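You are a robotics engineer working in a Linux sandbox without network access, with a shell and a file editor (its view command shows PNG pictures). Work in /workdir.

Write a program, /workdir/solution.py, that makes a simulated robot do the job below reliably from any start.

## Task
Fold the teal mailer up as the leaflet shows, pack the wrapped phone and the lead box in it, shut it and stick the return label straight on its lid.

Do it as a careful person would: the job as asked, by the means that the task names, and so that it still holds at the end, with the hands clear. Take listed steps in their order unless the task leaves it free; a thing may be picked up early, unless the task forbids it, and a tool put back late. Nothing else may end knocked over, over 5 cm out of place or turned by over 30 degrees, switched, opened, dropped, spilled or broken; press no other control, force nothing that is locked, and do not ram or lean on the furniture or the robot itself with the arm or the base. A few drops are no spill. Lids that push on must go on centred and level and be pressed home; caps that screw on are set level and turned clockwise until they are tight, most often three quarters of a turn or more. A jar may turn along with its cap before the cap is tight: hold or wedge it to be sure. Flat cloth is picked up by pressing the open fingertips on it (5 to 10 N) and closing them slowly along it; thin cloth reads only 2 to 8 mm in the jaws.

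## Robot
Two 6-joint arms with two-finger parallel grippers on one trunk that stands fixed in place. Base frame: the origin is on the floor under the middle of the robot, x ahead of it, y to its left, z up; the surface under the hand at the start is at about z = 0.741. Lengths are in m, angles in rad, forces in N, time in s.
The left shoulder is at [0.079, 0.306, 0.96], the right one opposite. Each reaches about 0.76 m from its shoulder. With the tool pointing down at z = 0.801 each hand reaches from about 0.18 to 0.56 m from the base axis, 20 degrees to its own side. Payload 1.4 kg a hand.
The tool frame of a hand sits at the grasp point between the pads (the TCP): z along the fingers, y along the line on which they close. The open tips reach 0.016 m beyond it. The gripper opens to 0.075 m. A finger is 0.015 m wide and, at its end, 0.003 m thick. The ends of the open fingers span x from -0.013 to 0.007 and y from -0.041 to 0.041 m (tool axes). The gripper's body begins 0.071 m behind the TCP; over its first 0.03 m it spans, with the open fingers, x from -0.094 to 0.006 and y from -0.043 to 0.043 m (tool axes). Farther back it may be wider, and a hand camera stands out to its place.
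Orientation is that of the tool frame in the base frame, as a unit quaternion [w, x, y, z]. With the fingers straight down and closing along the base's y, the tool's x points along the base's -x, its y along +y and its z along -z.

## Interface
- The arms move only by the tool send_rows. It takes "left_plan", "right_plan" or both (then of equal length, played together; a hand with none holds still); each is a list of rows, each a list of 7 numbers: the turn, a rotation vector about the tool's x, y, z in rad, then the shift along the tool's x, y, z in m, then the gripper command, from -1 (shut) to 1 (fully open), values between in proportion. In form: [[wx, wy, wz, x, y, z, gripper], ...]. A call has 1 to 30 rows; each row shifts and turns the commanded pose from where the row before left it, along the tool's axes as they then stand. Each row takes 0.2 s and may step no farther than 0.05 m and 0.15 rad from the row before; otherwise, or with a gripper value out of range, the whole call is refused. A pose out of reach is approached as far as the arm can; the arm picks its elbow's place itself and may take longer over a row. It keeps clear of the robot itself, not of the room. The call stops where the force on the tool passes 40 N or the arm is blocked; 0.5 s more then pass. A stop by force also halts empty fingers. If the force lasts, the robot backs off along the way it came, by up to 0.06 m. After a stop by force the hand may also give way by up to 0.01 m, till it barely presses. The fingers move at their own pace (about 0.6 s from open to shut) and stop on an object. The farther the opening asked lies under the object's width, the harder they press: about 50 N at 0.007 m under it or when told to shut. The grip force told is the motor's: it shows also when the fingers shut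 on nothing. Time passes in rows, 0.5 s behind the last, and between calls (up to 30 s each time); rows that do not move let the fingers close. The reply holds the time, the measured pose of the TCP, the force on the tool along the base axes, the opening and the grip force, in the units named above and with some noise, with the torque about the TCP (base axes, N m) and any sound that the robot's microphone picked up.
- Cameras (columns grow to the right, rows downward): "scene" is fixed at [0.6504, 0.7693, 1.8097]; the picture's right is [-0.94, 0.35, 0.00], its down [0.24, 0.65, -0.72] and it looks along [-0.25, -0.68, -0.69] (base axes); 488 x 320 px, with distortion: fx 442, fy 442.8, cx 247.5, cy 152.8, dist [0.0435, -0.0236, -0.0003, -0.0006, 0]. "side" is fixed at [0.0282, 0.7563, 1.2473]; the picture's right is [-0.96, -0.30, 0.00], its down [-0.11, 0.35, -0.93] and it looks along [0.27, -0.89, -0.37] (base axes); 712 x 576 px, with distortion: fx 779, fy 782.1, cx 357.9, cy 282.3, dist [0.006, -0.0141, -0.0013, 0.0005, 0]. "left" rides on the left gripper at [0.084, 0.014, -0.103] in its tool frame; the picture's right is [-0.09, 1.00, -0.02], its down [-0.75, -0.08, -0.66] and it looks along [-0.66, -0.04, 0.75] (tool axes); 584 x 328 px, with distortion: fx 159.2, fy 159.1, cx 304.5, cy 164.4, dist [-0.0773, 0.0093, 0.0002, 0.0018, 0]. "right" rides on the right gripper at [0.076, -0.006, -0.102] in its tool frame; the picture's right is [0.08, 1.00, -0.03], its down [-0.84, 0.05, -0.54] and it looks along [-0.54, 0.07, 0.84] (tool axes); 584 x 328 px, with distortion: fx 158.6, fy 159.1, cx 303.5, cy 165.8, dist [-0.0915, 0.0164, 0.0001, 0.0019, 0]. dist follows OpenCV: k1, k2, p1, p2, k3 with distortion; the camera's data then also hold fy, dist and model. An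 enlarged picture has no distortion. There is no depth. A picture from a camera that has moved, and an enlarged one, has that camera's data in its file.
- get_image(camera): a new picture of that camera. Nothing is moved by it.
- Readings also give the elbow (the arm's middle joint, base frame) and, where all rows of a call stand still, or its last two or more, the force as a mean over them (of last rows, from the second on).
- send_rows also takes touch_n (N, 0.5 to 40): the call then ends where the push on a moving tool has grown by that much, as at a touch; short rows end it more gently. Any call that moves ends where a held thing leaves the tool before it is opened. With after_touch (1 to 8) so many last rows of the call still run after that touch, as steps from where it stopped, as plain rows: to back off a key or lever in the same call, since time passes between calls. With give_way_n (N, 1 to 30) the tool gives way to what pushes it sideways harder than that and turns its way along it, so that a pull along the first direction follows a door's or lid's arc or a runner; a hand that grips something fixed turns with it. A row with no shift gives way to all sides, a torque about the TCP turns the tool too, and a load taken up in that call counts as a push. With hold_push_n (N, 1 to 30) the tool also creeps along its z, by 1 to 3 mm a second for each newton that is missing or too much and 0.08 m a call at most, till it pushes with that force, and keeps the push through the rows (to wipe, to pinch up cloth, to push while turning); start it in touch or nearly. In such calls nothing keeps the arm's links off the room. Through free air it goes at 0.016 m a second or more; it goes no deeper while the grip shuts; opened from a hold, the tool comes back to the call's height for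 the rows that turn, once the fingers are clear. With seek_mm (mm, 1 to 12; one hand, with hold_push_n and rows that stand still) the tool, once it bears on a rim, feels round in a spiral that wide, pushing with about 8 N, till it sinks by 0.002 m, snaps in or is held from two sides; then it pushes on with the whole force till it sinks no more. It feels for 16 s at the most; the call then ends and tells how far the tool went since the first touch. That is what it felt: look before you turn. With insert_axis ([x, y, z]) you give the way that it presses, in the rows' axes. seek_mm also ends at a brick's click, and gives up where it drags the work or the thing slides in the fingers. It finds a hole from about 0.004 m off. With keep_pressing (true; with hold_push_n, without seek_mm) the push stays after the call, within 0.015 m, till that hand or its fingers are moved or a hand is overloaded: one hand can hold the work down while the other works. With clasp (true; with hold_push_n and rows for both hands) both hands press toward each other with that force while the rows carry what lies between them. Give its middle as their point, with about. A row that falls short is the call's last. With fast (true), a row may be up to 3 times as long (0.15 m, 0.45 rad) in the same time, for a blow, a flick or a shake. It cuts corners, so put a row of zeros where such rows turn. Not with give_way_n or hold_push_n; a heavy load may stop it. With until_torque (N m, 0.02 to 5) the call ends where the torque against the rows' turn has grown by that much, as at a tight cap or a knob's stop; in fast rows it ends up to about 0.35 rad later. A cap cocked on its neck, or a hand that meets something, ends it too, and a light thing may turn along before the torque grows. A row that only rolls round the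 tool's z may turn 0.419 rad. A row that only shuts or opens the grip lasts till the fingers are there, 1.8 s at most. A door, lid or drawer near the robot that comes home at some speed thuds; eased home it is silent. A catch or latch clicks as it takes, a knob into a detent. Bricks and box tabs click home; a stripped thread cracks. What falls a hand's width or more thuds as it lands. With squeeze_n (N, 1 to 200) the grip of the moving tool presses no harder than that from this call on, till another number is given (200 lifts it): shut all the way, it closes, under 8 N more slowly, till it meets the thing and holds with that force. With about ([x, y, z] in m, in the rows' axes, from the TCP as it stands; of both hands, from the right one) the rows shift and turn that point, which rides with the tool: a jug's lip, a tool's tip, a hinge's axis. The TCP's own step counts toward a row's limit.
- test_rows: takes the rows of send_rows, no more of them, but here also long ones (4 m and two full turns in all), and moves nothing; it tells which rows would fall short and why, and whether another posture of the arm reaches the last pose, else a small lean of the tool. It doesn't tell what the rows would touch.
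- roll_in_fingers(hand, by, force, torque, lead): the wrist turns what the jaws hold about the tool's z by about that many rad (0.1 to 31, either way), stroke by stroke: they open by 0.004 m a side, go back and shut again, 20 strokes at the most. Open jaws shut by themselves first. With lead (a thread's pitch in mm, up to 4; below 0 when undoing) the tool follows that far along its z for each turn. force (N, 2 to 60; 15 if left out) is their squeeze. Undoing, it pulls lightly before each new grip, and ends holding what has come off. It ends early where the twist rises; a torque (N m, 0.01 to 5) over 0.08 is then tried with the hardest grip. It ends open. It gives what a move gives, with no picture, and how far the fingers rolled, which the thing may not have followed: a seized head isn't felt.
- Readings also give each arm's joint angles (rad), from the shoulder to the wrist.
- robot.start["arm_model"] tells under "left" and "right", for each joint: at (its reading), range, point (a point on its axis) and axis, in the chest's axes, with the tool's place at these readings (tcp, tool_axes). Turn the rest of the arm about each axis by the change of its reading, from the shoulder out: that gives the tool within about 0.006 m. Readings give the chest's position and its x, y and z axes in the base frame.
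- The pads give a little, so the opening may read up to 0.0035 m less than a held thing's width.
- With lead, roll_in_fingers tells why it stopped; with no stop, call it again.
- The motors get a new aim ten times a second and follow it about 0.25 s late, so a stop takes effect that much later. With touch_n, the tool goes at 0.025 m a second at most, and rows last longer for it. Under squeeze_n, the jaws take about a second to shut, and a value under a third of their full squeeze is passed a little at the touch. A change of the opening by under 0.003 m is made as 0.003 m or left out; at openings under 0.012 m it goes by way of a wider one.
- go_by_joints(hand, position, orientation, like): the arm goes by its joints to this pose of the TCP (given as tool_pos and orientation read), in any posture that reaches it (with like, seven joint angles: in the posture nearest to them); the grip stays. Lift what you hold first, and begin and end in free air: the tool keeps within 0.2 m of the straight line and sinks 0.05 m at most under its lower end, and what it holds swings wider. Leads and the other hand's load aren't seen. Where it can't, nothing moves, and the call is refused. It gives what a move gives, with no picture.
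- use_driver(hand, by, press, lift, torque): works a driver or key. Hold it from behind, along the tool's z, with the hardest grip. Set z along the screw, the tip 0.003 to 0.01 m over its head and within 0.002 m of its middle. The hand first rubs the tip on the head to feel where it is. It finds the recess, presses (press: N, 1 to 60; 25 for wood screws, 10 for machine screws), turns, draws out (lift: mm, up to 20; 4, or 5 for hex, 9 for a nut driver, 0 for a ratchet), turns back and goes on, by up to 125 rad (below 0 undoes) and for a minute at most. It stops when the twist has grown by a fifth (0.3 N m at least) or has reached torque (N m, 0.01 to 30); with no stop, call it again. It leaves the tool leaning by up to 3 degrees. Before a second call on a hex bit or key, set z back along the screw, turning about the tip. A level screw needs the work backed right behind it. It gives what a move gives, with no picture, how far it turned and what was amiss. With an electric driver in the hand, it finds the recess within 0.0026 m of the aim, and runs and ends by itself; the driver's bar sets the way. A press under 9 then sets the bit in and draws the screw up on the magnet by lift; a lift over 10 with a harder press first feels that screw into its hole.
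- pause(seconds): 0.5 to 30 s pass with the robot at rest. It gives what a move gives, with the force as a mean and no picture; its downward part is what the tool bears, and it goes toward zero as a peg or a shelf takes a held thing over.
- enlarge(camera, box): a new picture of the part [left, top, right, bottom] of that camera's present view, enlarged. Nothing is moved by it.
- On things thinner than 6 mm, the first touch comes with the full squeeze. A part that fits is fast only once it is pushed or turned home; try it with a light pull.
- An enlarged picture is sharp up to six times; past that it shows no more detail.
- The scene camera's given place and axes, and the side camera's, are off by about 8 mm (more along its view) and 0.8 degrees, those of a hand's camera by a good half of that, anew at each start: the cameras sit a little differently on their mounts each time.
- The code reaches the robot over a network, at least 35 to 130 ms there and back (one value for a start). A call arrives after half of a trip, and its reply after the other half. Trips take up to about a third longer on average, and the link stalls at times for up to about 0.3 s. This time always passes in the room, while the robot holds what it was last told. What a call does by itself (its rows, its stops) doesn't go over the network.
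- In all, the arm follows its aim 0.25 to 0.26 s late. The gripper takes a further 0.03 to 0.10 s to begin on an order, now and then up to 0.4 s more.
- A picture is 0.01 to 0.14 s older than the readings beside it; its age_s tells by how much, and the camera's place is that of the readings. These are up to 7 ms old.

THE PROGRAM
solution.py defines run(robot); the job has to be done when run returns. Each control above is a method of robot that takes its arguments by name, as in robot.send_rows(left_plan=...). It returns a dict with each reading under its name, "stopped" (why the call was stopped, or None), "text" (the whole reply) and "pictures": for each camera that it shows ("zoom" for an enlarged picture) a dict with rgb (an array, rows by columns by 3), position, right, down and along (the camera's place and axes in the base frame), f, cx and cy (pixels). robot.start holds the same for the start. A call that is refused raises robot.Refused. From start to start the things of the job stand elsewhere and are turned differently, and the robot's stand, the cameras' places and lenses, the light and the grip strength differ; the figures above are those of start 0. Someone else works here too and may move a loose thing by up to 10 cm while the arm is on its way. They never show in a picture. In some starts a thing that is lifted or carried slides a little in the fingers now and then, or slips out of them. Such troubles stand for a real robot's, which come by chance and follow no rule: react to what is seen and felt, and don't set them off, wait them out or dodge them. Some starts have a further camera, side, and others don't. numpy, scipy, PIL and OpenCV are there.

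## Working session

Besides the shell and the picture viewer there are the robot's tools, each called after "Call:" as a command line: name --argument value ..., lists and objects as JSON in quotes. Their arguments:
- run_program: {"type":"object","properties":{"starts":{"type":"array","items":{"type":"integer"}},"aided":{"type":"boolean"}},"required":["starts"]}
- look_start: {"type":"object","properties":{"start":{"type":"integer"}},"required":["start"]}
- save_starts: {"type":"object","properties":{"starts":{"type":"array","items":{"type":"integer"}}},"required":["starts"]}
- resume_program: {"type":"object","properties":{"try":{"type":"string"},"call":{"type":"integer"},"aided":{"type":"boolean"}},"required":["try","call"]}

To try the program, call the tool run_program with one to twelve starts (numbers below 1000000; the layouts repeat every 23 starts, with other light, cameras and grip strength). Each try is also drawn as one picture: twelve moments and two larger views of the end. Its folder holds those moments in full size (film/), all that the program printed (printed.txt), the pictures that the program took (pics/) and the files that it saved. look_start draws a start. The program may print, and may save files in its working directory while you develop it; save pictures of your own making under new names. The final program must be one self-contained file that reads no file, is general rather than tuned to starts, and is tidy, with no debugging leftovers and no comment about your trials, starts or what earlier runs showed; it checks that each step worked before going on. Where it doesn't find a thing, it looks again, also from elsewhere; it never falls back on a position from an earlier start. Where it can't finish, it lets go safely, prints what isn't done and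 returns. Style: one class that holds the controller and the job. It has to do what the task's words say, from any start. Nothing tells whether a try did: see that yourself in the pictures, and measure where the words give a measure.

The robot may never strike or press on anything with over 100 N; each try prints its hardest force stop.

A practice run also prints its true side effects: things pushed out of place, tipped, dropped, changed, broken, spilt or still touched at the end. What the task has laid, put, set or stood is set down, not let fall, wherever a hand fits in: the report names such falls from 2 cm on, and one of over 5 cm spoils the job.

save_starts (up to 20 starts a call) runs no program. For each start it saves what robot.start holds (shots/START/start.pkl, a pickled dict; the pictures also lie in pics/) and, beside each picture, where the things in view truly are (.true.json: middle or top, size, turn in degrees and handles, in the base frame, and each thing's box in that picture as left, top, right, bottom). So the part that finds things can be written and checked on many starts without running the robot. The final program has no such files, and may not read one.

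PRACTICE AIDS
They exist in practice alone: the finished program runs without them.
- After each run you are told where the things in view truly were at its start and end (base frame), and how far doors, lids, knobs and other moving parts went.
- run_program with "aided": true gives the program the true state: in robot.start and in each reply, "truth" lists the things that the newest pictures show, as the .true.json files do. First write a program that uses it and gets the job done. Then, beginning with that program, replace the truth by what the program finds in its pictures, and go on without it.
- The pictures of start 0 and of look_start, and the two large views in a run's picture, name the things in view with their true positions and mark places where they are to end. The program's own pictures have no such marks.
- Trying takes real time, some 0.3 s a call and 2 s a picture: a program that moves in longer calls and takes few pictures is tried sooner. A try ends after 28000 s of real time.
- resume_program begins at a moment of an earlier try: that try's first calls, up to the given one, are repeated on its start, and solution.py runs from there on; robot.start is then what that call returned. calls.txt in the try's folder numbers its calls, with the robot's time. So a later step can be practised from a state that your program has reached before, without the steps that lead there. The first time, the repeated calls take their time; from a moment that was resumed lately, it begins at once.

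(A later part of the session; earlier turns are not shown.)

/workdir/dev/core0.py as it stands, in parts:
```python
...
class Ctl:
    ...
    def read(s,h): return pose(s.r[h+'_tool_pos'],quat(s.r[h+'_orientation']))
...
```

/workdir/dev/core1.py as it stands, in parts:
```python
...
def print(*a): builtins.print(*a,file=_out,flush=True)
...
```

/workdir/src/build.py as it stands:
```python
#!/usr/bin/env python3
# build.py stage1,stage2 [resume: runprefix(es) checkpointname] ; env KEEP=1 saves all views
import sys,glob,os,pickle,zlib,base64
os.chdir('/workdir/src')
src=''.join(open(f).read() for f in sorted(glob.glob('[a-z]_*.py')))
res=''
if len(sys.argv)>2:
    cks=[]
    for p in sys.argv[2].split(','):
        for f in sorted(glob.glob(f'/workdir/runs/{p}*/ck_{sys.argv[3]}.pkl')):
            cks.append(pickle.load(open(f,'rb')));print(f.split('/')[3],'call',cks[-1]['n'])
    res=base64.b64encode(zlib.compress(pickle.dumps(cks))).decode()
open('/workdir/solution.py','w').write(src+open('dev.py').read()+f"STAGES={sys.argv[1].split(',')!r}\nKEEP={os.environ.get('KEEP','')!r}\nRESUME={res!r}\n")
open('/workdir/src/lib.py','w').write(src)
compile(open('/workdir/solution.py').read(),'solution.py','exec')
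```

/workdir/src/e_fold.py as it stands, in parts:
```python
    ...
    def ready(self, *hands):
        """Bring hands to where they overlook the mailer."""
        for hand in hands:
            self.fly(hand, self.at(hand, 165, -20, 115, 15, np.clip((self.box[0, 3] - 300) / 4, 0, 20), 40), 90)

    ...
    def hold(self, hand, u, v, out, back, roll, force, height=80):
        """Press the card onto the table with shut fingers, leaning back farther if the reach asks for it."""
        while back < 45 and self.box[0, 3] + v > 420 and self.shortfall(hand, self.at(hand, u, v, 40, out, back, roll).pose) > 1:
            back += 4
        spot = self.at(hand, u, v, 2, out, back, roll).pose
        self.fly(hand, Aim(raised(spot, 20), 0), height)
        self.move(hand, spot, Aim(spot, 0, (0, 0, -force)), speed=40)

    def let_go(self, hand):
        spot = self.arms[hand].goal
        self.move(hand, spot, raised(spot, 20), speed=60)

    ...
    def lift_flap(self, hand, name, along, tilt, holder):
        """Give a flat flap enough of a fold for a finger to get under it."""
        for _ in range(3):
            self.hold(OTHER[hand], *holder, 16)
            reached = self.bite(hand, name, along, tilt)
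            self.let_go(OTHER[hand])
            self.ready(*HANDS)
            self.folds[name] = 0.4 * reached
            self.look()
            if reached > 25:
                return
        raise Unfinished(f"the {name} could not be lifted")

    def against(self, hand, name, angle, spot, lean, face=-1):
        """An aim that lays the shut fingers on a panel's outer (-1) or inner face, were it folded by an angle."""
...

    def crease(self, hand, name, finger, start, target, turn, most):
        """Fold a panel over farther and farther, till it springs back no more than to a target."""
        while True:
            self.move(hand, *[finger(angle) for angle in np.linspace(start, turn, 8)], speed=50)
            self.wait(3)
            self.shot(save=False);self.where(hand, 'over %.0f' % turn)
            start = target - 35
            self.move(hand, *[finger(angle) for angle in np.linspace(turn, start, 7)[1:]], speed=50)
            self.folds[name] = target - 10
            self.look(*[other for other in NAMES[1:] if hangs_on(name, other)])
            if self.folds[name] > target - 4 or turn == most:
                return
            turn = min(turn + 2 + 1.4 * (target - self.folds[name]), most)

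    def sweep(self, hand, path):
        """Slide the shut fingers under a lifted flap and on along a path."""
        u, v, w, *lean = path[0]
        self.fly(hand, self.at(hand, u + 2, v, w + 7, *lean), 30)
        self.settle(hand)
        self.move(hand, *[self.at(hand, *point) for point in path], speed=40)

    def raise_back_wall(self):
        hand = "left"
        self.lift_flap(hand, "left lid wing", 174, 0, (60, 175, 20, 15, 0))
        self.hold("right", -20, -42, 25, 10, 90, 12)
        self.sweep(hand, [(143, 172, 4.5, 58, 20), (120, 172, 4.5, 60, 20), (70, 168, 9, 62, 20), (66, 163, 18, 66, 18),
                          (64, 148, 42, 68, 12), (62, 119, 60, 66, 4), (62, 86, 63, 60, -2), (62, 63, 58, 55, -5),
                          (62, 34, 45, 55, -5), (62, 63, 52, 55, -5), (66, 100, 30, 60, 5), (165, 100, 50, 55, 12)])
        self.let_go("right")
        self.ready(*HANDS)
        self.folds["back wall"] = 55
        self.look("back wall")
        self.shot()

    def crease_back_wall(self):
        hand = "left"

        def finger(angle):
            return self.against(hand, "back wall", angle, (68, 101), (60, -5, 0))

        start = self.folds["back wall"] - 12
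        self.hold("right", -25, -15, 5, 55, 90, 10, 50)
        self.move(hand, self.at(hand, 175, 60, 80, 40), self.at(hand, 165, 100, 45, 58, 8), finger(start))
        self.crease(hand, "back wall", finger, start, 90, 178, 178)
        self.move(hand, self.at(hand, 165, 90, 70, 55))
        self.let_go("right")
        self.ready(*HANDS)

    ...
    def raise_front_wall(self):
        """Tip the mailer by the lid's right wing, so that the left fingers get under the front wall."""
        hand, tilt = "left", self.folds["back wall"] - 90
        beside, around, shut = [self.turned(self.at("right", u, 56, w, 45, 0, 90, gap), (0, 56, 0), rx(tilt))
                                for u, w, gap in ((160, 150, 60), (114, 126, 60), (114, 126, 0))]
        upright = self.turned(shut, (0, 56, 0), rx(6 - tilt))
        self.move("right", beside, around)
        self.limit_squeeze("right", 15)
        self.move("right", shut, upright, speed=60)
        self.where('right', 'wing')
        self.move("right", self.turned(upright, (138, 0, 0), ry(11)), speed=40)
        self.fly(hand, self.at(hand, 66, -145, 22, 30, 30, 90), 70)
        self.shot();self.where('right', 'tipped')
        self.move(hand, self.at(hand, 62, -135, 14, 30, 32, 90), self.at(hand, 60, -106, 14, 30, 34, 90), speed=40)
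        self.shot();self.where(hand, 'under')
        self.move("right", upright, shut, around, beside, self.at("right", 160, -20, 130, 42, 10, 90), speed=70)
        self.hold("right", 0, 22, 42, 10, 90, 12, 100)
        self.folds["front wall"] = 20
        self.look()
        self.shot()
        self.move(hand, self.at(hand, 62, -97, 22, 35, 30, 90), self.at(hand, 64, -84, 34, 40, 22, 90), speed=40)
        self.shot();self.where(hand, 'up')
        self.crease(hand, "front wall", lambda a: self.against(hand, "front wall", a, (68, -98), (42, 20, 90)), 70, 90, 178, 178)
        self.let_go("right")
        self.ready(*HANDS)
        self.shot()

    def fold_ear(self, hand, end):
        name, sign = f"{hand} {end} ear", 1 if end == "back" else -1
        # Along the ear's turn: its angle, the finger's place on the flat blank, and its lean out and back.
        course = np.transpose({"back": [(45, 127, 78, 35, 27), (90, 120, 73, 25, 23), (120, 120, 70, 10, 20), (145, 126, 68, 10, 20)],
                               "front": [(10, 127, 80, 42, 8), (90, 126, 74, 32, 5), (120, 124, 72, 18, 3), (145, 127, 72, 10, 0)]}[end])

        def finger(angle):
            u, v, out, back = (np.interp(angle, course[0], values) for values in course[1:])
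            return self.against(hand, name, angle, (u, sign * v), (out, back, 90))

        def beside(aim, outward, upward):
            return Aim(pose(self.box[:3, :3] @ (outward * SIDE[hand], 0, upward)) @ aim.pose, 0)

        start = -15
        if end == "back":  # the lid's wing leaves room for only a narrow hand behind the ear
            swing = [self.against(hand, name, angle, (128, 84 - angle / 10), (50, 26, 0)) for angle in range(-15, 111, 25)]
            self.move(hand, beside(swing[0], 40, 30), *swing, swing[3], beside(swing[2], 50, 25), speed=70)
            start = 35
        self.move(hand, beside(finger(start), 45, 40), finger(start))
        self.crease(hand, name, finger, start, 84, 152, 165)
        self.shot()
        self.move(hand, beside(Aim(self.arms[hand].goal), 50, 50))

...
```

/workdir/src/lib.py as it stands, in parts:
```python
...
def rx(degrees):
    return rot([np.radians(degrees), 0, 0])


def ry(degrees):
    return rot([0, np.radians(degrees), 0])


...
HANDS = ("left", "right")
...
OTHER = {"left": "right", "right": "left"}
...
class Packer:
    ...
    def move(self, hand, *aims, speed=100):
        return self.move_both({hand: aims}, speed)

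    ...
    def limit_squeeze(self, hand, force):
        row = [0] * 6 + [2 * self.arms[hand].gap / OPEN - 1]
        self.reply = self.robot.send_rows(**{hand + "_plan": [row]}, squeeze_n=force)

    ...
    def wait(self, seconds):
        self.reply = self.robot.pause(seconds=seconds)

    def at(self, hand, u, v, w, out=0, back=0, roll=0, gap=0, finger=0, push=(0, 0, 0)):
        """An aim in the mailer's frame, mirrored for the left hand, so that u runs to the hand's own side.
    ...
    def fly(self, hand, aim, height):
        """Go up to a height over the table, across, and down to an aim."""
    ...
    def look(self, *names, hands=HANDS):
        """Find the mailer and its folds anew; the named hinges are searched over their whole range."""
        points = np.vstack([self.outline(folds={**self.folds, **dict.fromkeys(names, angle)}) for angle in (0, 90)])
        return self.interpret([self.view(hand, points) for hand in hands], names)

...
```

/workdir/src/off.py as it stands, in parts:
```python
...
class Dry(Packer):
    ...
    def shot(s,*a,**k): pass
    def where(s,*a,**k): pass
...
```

```bash
cd /workdir/src; python3 - <<'E'
e=open('e_fold.py').read()
old=e[e.index("    def crease("):e.index("    def sweep(")]
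e=e.replace(old,'''    def crease(self, hand, finger, start, turn):
        """Fold a panel well over and hold it there, so that it springs back only to about square."""
        self.move(hand, *[finger(angle) for angle in np.linspace(start, turn, 8)], speed=50)
        self.wait(3)
        self.shot(save=False);self.where(hand, 'over %.0f' % turn)
        self.move(hand, *[finger(angle) for angle in np.linspace(turn, 50, 7)[1:]], speed=50)

''')
e=e.replace('self.crease(hand, "back wall", finger, start, 90, 178, 178)','self.crease(hand, finger, start, 178)')
e=e.replace('self.crease(hand, name, finger, start, 84, 152, 165)','self.crease(hand, finger, start, 152)')
old=e[e.index('        hand, tilt = "left", self.folds["back wall"] - 90'):e.index("    def fold_ear(")]
e=e.replace(old,'''        hand, tilt = "left", self.folds["back wall"] - 87

        def wing(u, w, gap, forward=tilt):
            return self.turned(self.at("right", u, 56, w, 45, 0, 90, gap), (0, 56, 0), rx(forward))

        def edge(angle, gap=0, radius=36):
            return self.turned(self.at(hand, 62, -56, radius, 10, 0, 90, gap), (0, -56, 0), rx(90 - angle))

        def finger(angle):
            return self.against(hand, "front wall", angle, (68, -98), (42, 20, 90))

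        upright = wing(114, 126, 0, 6)
        self.move("right", wing(160, 150, 60), wing(114, 126, 60))
        for either in HANDS:
            self.limit_squeeze(either, 15)
        self.move("right", wing(114, 126, 0), upright, speed=60)
        self.where('right', 'wing')
        self.move("right", self.turned(upright, (138, 0, 0), ry(12)), speed=40)
        self.fly(hand, self.at(hand, 62, -140, 22, 5, 30, 90, 60, -1), 90)
        self.move(hand, self.at(hand, 62, -92, 22, 5, 43, 90, 60, -1), speed=50)
        self.move("right", upright, speed=40)
        self.shot();self.where(hand, 'under', -1)
        self.move(hand, edge(47), speed=40)
        self.shot();self.where(hand, 'pinch')
        self.move("right", wing(114, 126, 0), wing(114, 126, 60), wing(165, 150, 60), speed=70)
        self.move(hand, *[edge(angle) for angle in (65, 85, 105, 85, 65)], edge(65, 30), edge(65, 30, 80), speed=50)
        self.move(hand, self.at(hand, 90, -120, 90, 30, 20, 90))
        self.ready("right")
        self.hold("right", 0, 22, 42, 10, 90, 12, 100)
        self.folds["front wall"] = 55
        self.look("front wall")
        self.shot()
        start = self.folds["front wall"] - 15
        self.move(hand, self.at(hand, 68, -125, 45, 42, 20, 90), finger(start))
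        self.crease(hand, finger, start, 178)
        self.let_go("right")
        self.ready(*HANDS)
        self.folds["front wall"] = 85
        self.look("front wall")
        self.shot()

''')
e=e.replace('''        self.let_go(OTHER[hand])
        self.ready(*HANDS)

    def roll_side''','''        self.let_go(OTHER[hand])
        self.ready(*HANDS)
        self.look(f"{hand} back ear", f"{hand} front ear")

    def roll_side''').replace('''        self.shot()
        self.move(hand, beside(Aim''','''        self.folds[name] = 85
        self.shot()
        self.move(hand, beside(Aim''')
e=e.replace('''        self.let_go("right")
        self.ready(*HANDS)

    def turned''','''        self.let_go("right")
        self.ready(*HANDS)
        self.folds["back wall"] = 83
        self.look("back wall")

    def turned''')
open('e_fold.py','w').write(e)
E
./build.py c1 >/dev/null; ../dev/T <<'E' | grep -v "^  [lr] [^f]* f/[a-z]*-\?[0-3] \(\[.*\]\)\?$"
for X,Y in ((425,85),(425,-30)):
    print(X,Y);j=dry('041_start14','d1',X,Y,bw=84,lW=15);j.look=lambda *a:0;j.ready(*HANDS);j.raise_front_wall()
E
rm -f ../view/a.png; ./build.py raise_front_wall,el,er,sl 043_start14 crease_back_wall
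```

```text
425 85
  r [114  63 126] f/rW1 
  r [114  63 126] f/rW1 
  l [ 68 -84  32] 60 f/fw-0 f/lfe3 [ 64. 109.]
  l [ 68 -19  20] 158 f/fw2 OTHER23 [73. 99.]
  l [ 68 -14   7] 178 f/b3 f/fw2 [72. 96.]
  l [ 68 -19  21] 157 f/fw2 OTHER24 [73. 99.]
425 -30
  r [114  63 126] f/rW1 
  r [114  63 126] f/rW1 
  l [ 68 -84  32] 60 f/fw-0 f/lfe3 [ 64. 109.]
  l [ 68 -19  20] 158 f/fw2 OTHER22 [73. 99.]
  l [ 68 -14   7] 178 f/b3 f/fw2 [72. 96.]
  l [ 68 -19  21] 157 f/fw2 OTHER23 [73. 99.]
043_start14 call 172
```

Call:
resume_program --try "043_start14" --call 172 --aided true

```text
start 14: the program ran to its end; ended at 408 s after 64 calls; force stops 1, the hardest at 40 N; side effects: mailer left side is still touched; picture: runs/048_start14/film.png
truly, at the start (base frame, m): teal mailer middle [0.36, -0.04, 0.737], turned -100.0 degrees; wrapped phone middle [0.601, 0.161, 0.744], turned -140.0 degrees; teal mailer inside top [0.364, -0.041, 0.738], turned -100.0 degrees; lead box middle [0.392, 0.243, 0.745], turned -154.0 degrees; return label middle [0.521, -0.296, 0.811], turned -110.0 degrees; teal mailer left front ear middle [0.297, 0.085, 0.737], turned to -0.0 degrees (shut 90.0, open 0.0); teal mailer right outer wall middle [0.339, -0.159, 0.737], turned to -0.0 degrees (shut 90.0, open 0.0); teal mailer right front ear middle [0.258, -0.137, 0.737], turned to -0.0 degrees (shut 90.0, open 0.0); teal mailer left wall top middle [0.386, 0.109, 0.737], turned to 0.0 degrees (shut 90.0, open 0.0); teal mailer right wall top middle [0.334, -0.189, 0.737], turned to 0.0 degrees (shut 90.0, open 0.0); teal mailer left outer wall middle [0.381, 0.078, 0.737], turned to -0.0 degrees (shut 90.0, open 0.0); teal mailer left inner wall middle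 [0.391, 0.139, 0.737], turned to 0.0 degrees (shut 90.0, open 0.0); teal mailer front wall middle [0.277, -0.026, 0.737], turned to 0.0 degrees (shut 90.0, open 0.0); teal mailer right inner wall middle [0.329, -0.22, 0.737], turned to 0.0 degrees (shut 90.0, open 0.0); teal mailer right back ear middle [0.423, -0.166, 0.737], turned to 0.0 degrees (shut 90.0, open 0.0); teal mailer back wall middle [0.444, -0.055, 0.737], turned to -0.0 degrees (shut 90.0, open 0.0)
truly, at the end (base frame, m): teal mailer middle [0.435, 0.02, 0.737], turned -96.0 degrees; wrapped phone middle [0.397, 0.386, 0.744], turned -90.0 degrees; teal mailer inside top [0.439, 0.02, 0.738], turned -96.0 degrees; lead box middle [0.302, 0.378, 0.745], turned -90.0 degrees; return label middle [0.521, -0.296, 0.811], turned -110.0 degrees; teal mailer left outer wall middle [0.449, 0.139, 0.737], turned to -0.0 degrees (shut 90.0, open 0.0); teal mailer left wall top middle [0.452, 0.17, 0.737], turned to 0.2 degrees (shut 90.0, open 0.0); teal mailer left inner wall middle [0.456, 0.201, 0.737], turned to -0.1 degrees (shut 90.0, open 0.0); teal mailer right back ear middle [0.489, -0.1, 0.762], turned to -1.3 degrees (shut 90.0, open 0.0); teal mailer left front ear middle [0.39, 0.116, 0.773], turned to 84.5 degrees (shut 90.0, open 0.0); teal mailer left back ear middle [0.488, 0.105, 0.771], turned to 86.8 degrees (shut 90.0, open 0.0); teal mailer right lid wing middle [0.519, -0.094, 0.844], turned to -0.6 degrees (shut 90.0, open 0.0); teal mailer right wall top middle [0.419, -0.13, 0.737], turned to 0.8 degrees (shut 90.0, open 0.0); teal mailer right inner wall middle [0.415, -0.161, 0.738], turned to 0.9 degrees (shut 90.0, open 0.0); teal mailer right outer wall middle [0.422,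 -0.099, 0.737], turned to -0.0 degrees (shut 90.0, open 0.0); teal mailer left lid wing middle [0.537, 0.113, 0.846], turned to 15.0 degrees (shut 90.0, open 0.0)
truly, parts that move: teal mailer left front ear turns from 90 (shut) to 0 (open) degrees: -0 at the start, -0 to 147.3 on the way, 84.5 at the end; teal mailer right outer wall turns from 90 (shut) to 0 (open) degrees: -0 at the start, -0 to 1.9 on the way, -0 at the end; teal mailer right front ear turns from 90 (shut) to 0 (open) degrees: -0 at the start, -0 to 1.1 on the way, 1.1 at the end; teal mailer left wall top turns from 90 (shut) to 0 (open) degrees: 0 at the start, 0 to 0.2 on the way, 0.2 at the end; teal mailer right wall top turns from 90 (shut) to 0 (open) degrees: 0 at the start, 0 to 5.2 on the way, 0.8 at the end; teal mailer left outer wall turns from 90 (shut) to 0 (open) degrees: -0 at the start, -0 to 0.8 on the way, -0 at the end; teal mailer left inner wall turns from 90 (shut) to 0 (open) degrees: 0 at the start, -0.1 to 0 on the way, -0.1 at the end; teal mailer front wall turns from 90 (shut) to 0 (open) degrees: 0 at the start, 0 to 105 on the way, 49.3 at the end
```

```bash
cd /workdir; dev/L 90 5 290
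```

```text
# 048_start14
[176 t287 c0] wing r (113.7,37.3,119.7) miss (-0,-6,-6) rot 1 F (-0,3,-1) gap 1.8 l=3.0 tf=-1.2 lbe=-1.1 lW=14.9 rbe=-1.1 rW=-1.3 row=0.5
[181 t295 c1] under l (67.3,-94.3,19.3) miss (5,-2,-3) rot 1 F (-1,-1,1) gap 60.1 fw=0.8 l=2.2 tf=-1.2 rbe=-1.4 row=0.7 rwt=1.3
[183 t297 c1] pinch l (66.3,-84.3,22.2) miss (4,-4,-4) rot 2 F (0,-0,2) gap 36.4 fw=1.0 l=1.7 tf=-1.2 rbe=-1.4 rW=-2.2 row=0.6 rwt=1.3 riw=1.3
[192 t318 c1] look 240 0.53 [432.  16.] -92.0 err [-1.  1.] -0.0 tilt 0 fw=138(48) bw=79(80) lW=16
[197 t327 c1] over 178 l (58.1,-50.5,4.1) miss (-10,-36,-3) rot 9 F (3,-10,15) gap 0.0 fw=94.8 bw=79.3 l=0.4 lfe=7.8 lbe=-1.1 rfe=1.1 rbe=-1.3
[203 t339 c2] look 423 0.65 [439.  16.] -96.1 err [-0. -0.] -0.1 tilt 0 fw=56 bw=79 lW=12(15)
[205 t340 c2] == checkpoint raise_front_wall call 205
[209 t345 c2] look 400 0.68 [440.  19.] -96.4 err [-0.  1.] -0.4 tilt 0 fw=55 bw=79 lW=14(15)
[215 t368 c2] over 152 l (60.9,37.1,16.0) miss (3,0,0) rot 1 F (1,-3,1) gap 0.0 bw=82.1 lbe=151.4 lW=15.0 rfe=1.1 rbe=-1.3 rwt=0.8 riw=0.9
[222 t384 c2] over 152 l (59.9,-44.7,25.6) miss (3,2,-0) rot 1 F (3,-2,1) gap 0.0 fw=53.7 bw=69.6 lfe=147.2 lbe=86.8 rfe=1.1 rbe=-1.3 rwt=0.8 riw=0.9
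[230 t397 c3] look 462 0.65 [440.  18.] -96.3 err [0. 1.] -0.3 tilt 0 fw=49 bw=70 lfe=83(84) lbe=86(87) lW=15(15)
[231 t398 c3] == checkpoint el call 231
[235 t403 c3] look 360 0.65 [441.  19.] -96.2 err [1. 1.] -0.2 tilt 0 fw=48 bw=69 lfe=84(84) lbe=84(87) lW=16(15)
  !! call 236 t408 ['right_plan'] STOP stopped in row 18 (right hand): the force on the tool passed its limit at 40 N (the readings are from after the stop); the commanded pose is now the measured one
[236 t408 c3] FAILED RuntimeError('force stop') [('er', 1173), ('fold_ears', 1117), ('fold_ear', 1105), ('move', 383), ('move_both', 1225), ('move_both', 393), ('send', 453), ('g', 1199)]
```

View /workdir/view/a.png

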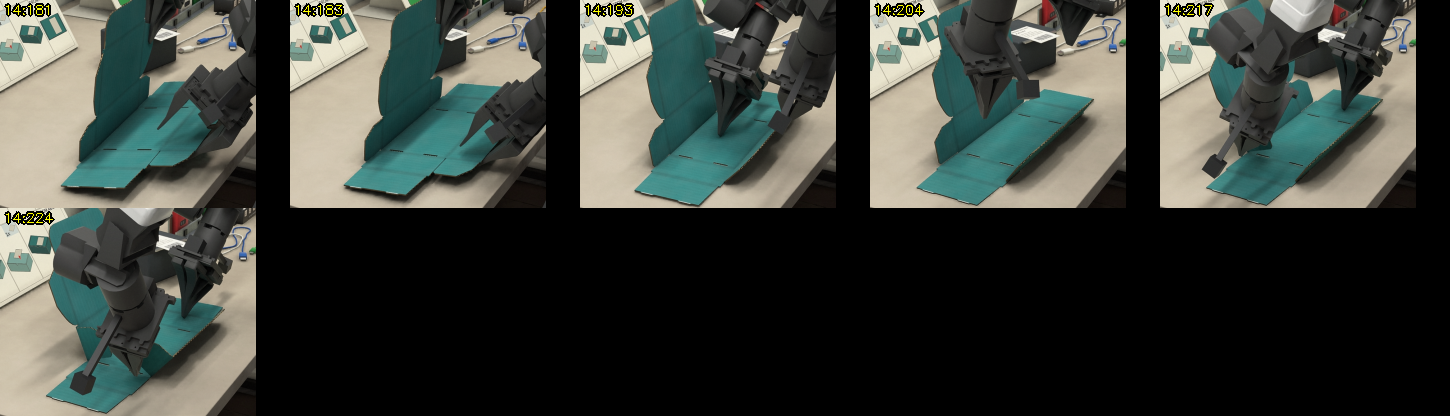

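```bash
cd /workdir; ls; ls src dev; wc -l src/*; cat src/a_head.py
```

```text
dev
pics
runs
shots
solution.py
src
start0
view
dev:
L
T
c1.py
c2.py
cal_006_start13.pkl
cal_006_start14.pkl
core0.py
core1.py
e1.py
e2.py
e3.py
e4.py
e5.py
e6.py
e7.py
e8.py
f1.py
geo.py
guard.pkl
last.sh
lay.py
mont.py
r1.py
r2.py
r3.py
summ.py
util.py
vis0.py

src:
a_head.py
b_ctl.py
build.py
c_see.py
d_things.py
dev.py
e_fold.py
lib.py
off.py
tfind.py
tmp0.py
x_exp.py
   275 src/a_head.py
   240 src/b_ctl.py
    15 src/build.py
   245 src/c_see.py
   138 src/d_things.py
    88 src/dev.py
   259 src/e_fold.py
  1175 src/lib.py
    73 src/off.py
    11 src/tfind.py
     3 src/tmp0.py
    18 src/x_exp.py
  2540 total
"""Fold the teal mailer, pack it, shut it and stick the return label on its lid.

Lengths are in mm and angles in degrees, except joint angles and rotation vectors (rad).
The mailer's frame lies in the middle of its base: u to the right, v toward the lid, w up.
A hand's pose is that of the point between its fingertips.
"""
from collections import namedtuple
from itertools import product
from types import SimpleNamespace

import cv2
import numpy as np
from numpy.linalg import inv, norm
from scipy.optimize import least_squares
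from scipy.spatial.transform import Rotation

# ---------------------------------------------------------------- geometry


def sin(degrees):
    return np.sin(np.radians(degrees))


def cos(degrees):
    return np.cos(np.radians(degrees))


def rot(vector):
    return cv2.Rodrigues(np.array(vector, float))[0]


def log(matrix):
    return Rotation.from_matrix(matrix).as_rotvec()


def rx(degrees):
    return rot([np.radians(degrees), 0, 0])


def ry(degrees):
    return rot([0, np.radians(degrees), 0])


def rz(degrees):
    return rot([0, 0, np.radians(degrees)])


def pose(place=(0, 0, 0), axes=np.eye(3)):
    frame = np.eye(4)
    frame[:3, :3], frame[:3, 3] = axes, place
    return frame


def twist(six):
    return pose(six[:3], rot(six[3:6]))


def untwist(frame):
    return np.r_[frame[:3, 3], log(frame[:3, :3])]


def apply(frame, points):
    return np.asarray(points, float) @ frame[:3, :3].T + frame[:3, 3]


def squared(axes):
    """The rotation nearest to three rounded axes."""
    left, _, right = np.linalg.svd(np.array(axes, float).T)
    return left @ right


def heading(frame):
    return np.degrees(np.arctan2(frame[1, 0], frame[0, 0]))


def wrap(degrees, period=360):
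    return (degrees + period / 2) % period - period / 2


def blend(first, second, share):
    turn = log(first[:3, :3].T @ second[:3, :3])
    return pose(first[:3, 3] + share * (second - first)[:3, 3], first[:3, :3] @ rot(share * turn))


def raised(frame, height):
    return pose((0, 0, height)) @ frame


def lattice(low, high, spacing):
    return np.array(list(product(*[np.linspace(a, b, 1 + int(np.ceil((b - a) / spacing))) for a, b in zip(low, high)])))


def clearance(points, top, size):
    """How far points stay from a cuboid that is given by the pose of its top; below 0 inside it."""
    beyond = abs(apply(inv(top), points) + (0, 0, size[2] / 2)) - np.divide(size, 2)
    return (norm(np.maximum(beyond, 0), axis=1) + np.minimum(beyond.max(1), 0)).min()


def footprint(top, size):
    return apply(top, lattice((-size[0] / 2, -size[1] / 2, -size[2]), (size[0] / 2, size[1] / 2, -size[2]), 15))


# ---------------------------------------------------------------- the robot

HANDS = ("left", "right")
SIDE = {"left": -1, "right": 1}
OTHER = {"left": "right", "right": "left"}
JOINTS = [0, 1, 3, 4, 5, 6]
TIP = pose((0, 0, 16))
WRIST = (-44, 0, -182)
OPEN = 75
STAND = pose((0, 0, 850)), (286, 720, 850)  # the top and the size of what the arms stand on
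STRETCHED = 0.55  # the elbow's angle where the arm is all but straight
DOWN = np.array([[0., -1, 0], [-1, 0, 0], [0, 0, -1]])  # in u, v, w: the camera toward the robot
STIFFNESS = np.array([80, 80, 80, 10, 10, 10]) * 1e3  # N mm / rad
DEAD_BAND = np.array([7, 19, 13, 12, 14, 13]) * 1e-3  # rad by which friction holds a joint back
LAG = np.array([0, 0, 0, 0.45, 0.45, 0.45])  # rows by which the wrist trails the other joints
LINK_MASS = np.array([1.47, 0.98, 0.47, 0.4, 0.6])
# Usual size of an arm's errors: joint zeros, sag per N m, gear scale, backlash, camera mount.
ERROR_SIZE = np.array([[0.03] * 6, [0.003] * 3 + [0.02] * 3, [0.008] * 6, [0.002] * 6,
                       [4] * 3 + [0.008] * 3])

FINGER = [(0, -6, 2.3), (-14, -18, 4.5), (-28, -30, 6.7), (-47, -47, 14), (-61, -70, 20), (-70, -98, 24)]  # z, x, thickness
FINGER = np.array([(x, y, z) for z in np.arange(0, -71, -3.5)
                   for edge, thick in [[np.interp(-z, -np.array(FINGER)[:, 0], np.array(FINGER)[:, k]) for k in (1, 2)]]
                   for x in np.linspace(edge, 6, 2 - int(edge / 10)) for y in (0, thick)])
HAND_BODY = np.vstack([lattice((-98, -41, -108), (6, 41, -86), 25), lattice((-70, -26, -210), (-18, 26, -130), 26),
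                       lattice((70, -25, -150), (103, 25, -112), 40)])

Aim = namedtuple("Aim", "pose gap push", defaults=(None, (0, 0, 0)))
View = namedtuple("View", "pose f centre rgb teal")

# ---------------------------------------------------------------- the mailer

CARD = 0.75  # half the card's thickness
Panel = namedtuple("Panel", "parent hinge outward outline")


def cut_blank():
    """The panels of the flat blank, parents first."""
    def across(half):
        return half + [(-u, v) for u, v in half[::-1]]

    def along(half):
        return half + [(u, -v) for u, v in half[::-1]]

    ear = [(88.5, 58.5), (135.8, 58.5), (140, 62.6), (140, 96.5), (114.8, 110.5), (88.5, 112.2)]
    wing = [(82.5, 116.6), (91, 117.7), (99.3, 121.5), (107.5, 128.1), (115.7, 136.9), (124, 148.6),
            (132.3, 162.6), (132.3, 201.3), (82.5, 219.3)]
    front = [(88.5, -56), (88.5, -113.6), (10.5, -113.6), (9, -108.5), (5.2, -104.5), (1, -103.2)]
    tuck = [(78.3, 224), (78.3, 255), (76.8, 263.3), (72.6, 270.1), (65.7, 274.7), (57.5, 276.3)]
    panels = {
        "base": Panel(None, (0, 0), (0, 0), across([(90.8, -56), (90.8, 56)])),
        "front wall": Panel("base", (0, -56), (0, -1), across(front)),
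        "back wall": Panel("base", (0, 56), (0, 1), across([(88.5, 56), (88.5, 114)])),
        "lid": Panel("back wall", (0, 114), (0, 1), across([(82.5, 114), (82.5, 224)])),
        "tuck flap": Panel("lid", (0, 224), (0, 1), across(tuck))}
    for side, sign in SIDE.items():
        for name, parent, outline in (
                ("front ear", "front wall", [(u, -v) for u, v in ear]),
                ("back ear", "back wall", ear),
                ("lid wing", "lid", wing),
                ("outer wall", "base", along([(90.8, 56.7), (148.7, 56.7)])),
                ("wall top", side + " outer wall", along([(148.7, 53.8), (153.6, 53.8)])),
                ("inner wall", side + " wall top", along([(153.6, 53.5), (209.4, 50.5)]))):
            outline = [(sign * u, v) for u, v in outline]
            panels[f"{side} {name}"] = Panel(parent, outline[0], (sign, 0), outline)
    return panels


PANELS = cut_blank()
NAMES = list(PANELS)


def panel_frames(folds):
    """For each panel, the motion that takes it from the flat blank to where the folds put it."""
    frames = {None: np.eye(4)}
    for name, panel in PANELS.items():
        turn = rot(np.radians(folds.get(name, 0)) * np.array([panel.outward[1], -panel.outward[0], 0]))
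        hinge = np.array([*panel.hinge, 0])
        frames[name] = frames[panel.parent] @ pose(hinge - turn @ hinge, turn)
    return np.array([frames[name] for name in NAMES])


def hangs_on(name, other):
    return name is not None and (name == other or hangs_on(PANELS[name].parent, other))


def draw_blank():
    chart = np.full((1200, 1200), 255, np.uint8)
    for index, panel in enumerate(PANELS.values()):
        cv2.fillPoly(chart, [np.int32(np.round(np.array(panel.outline) * 2 + 600))], index)
    return chart


CHART = draw_blank()
CARRIES = np.array([[hangs_on(name, other) for name in NAMES] for other in NAMES])


def panel_at(points):
    """The index of the panel at points of the flat blank, 255 beside it."""
    cell = np.clip(points[..., :2] * 2 + 600.5, 0, 1199).astype(int)
    return CHART[cell[..., 1], cell[..., 0]]


def sample_edges(spacing=5):
    """Points on the panels' outlines: place, tangent, outward normal, panel, hinge (0 if cut)."""
    rows = []
    for index, panel in enumerate(PANELS.values()):
        corners = np.c_[panel.outline, np.zeros(len(panel.outline))]
        sense = np.sign(cv2.contourArea(np.float32(panel.outline), True))
        for start, end in zip(corners, np.roll(corners, -1, 0)):
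            count = int(norm(end - start) / spacing)
            for k in range(count):
                place = start + (end - start) * (k + 0.5) / count
                tangent = (end - start) / norm(end - start)
                outward = sense * np.cross(tangent, [0, 0, 1])
                beyond = int(panel_at(place + outward))
                rows.append((place, tangent, outward, index, 0 if beyond == 255 else max(index, beyond)))
    return SimpleNamespace(**dict(zip(("place", "tangent", "outward", "panel", "hinge"),
                                      map(np.array, zip(*rows)))))


EDGES = sample_edges()


# ---------------------------------------------------------------- the loose things


def closing(image, size):
    return cv2.morphologyEx(image, cv2.MORPH_CLOSE, cv2.getStructuringElement(cv2.MORPH_ELLIPSE, (size, size)))


def pink(rgb):
    redness = (rgb[..., 0] - rgb[..., 1]) / (rgb[..., 0] + rgb[..., 1] + 60)
    redness -= np.median(np.r_[0, redness[(rgb.min(2) > 60) & (abs(redness) < 0.1)]])
    return closing(np.uint8(redness > 0.6 * np.median(np.r_[0.15, redness[redness > 0.1]])), 25)


def printed(rgb):
    """Where there is print with something pale all round it."""
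    paper = closing(rgb, 13) + 10
    level = paper[..., :2].min(2)
    even = cv2.erode(level, np.ones((7, 7))) > 0.8 * cv2.dilate(level, np.ones((7, 7)))
    pale = (level > 70) & (level > 0.72 * paper[..., :2].max(2))
    return closing(np.uint8(even & pale & (rgb[..., 0] + 10 < 0.92 * paper[..., 0])), 7)


# A thing is known by a mark on its top: a test for the mark's pixels, and the mark's length and width.
Thing = namedtuple("Thing", "name size mark mark_size squeeze")
PHONE = Thing("wrapped phone", (138, 58, 17), pink, (138, 61), 20)
LEAD_BOX = Thing("lead box", (85, 45, 20), printed, (58, 17), 8)
LABEL = Thing("return label", (90, 60, 74), printed, (78, 50), 15)
# Where a hand looks for things from: x, y to its own side, height, lean out, lean back, roll.
LOOKOUTS = [(340, 270, 170, 10, 12, 0), (430, 300, 170, 12, 0, 90), (450, 250, 170, 0, 20, 20),
            (400, 400, 190, 0, 0, 90), (320, 330, 130, -5, -5, 30), (330, 210, 130, 15, 0, 60)]


class Unfinished(Exception):
    """A step of the job could not be done."""


class Packer:
    """The controller of both arms, their sight, and the job."""

    def __init__(self, robot):
        self.robot = robot
        self.reply = robot.start
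        self.arms = {}
        for hand in HANDS:
            self.set_up_arm(hand)
        self.box = pose((360, -40, 741), rz(-90))
        self.folds = dict.fromkeys(NAMES, 0.0)
        self.places = {}
```

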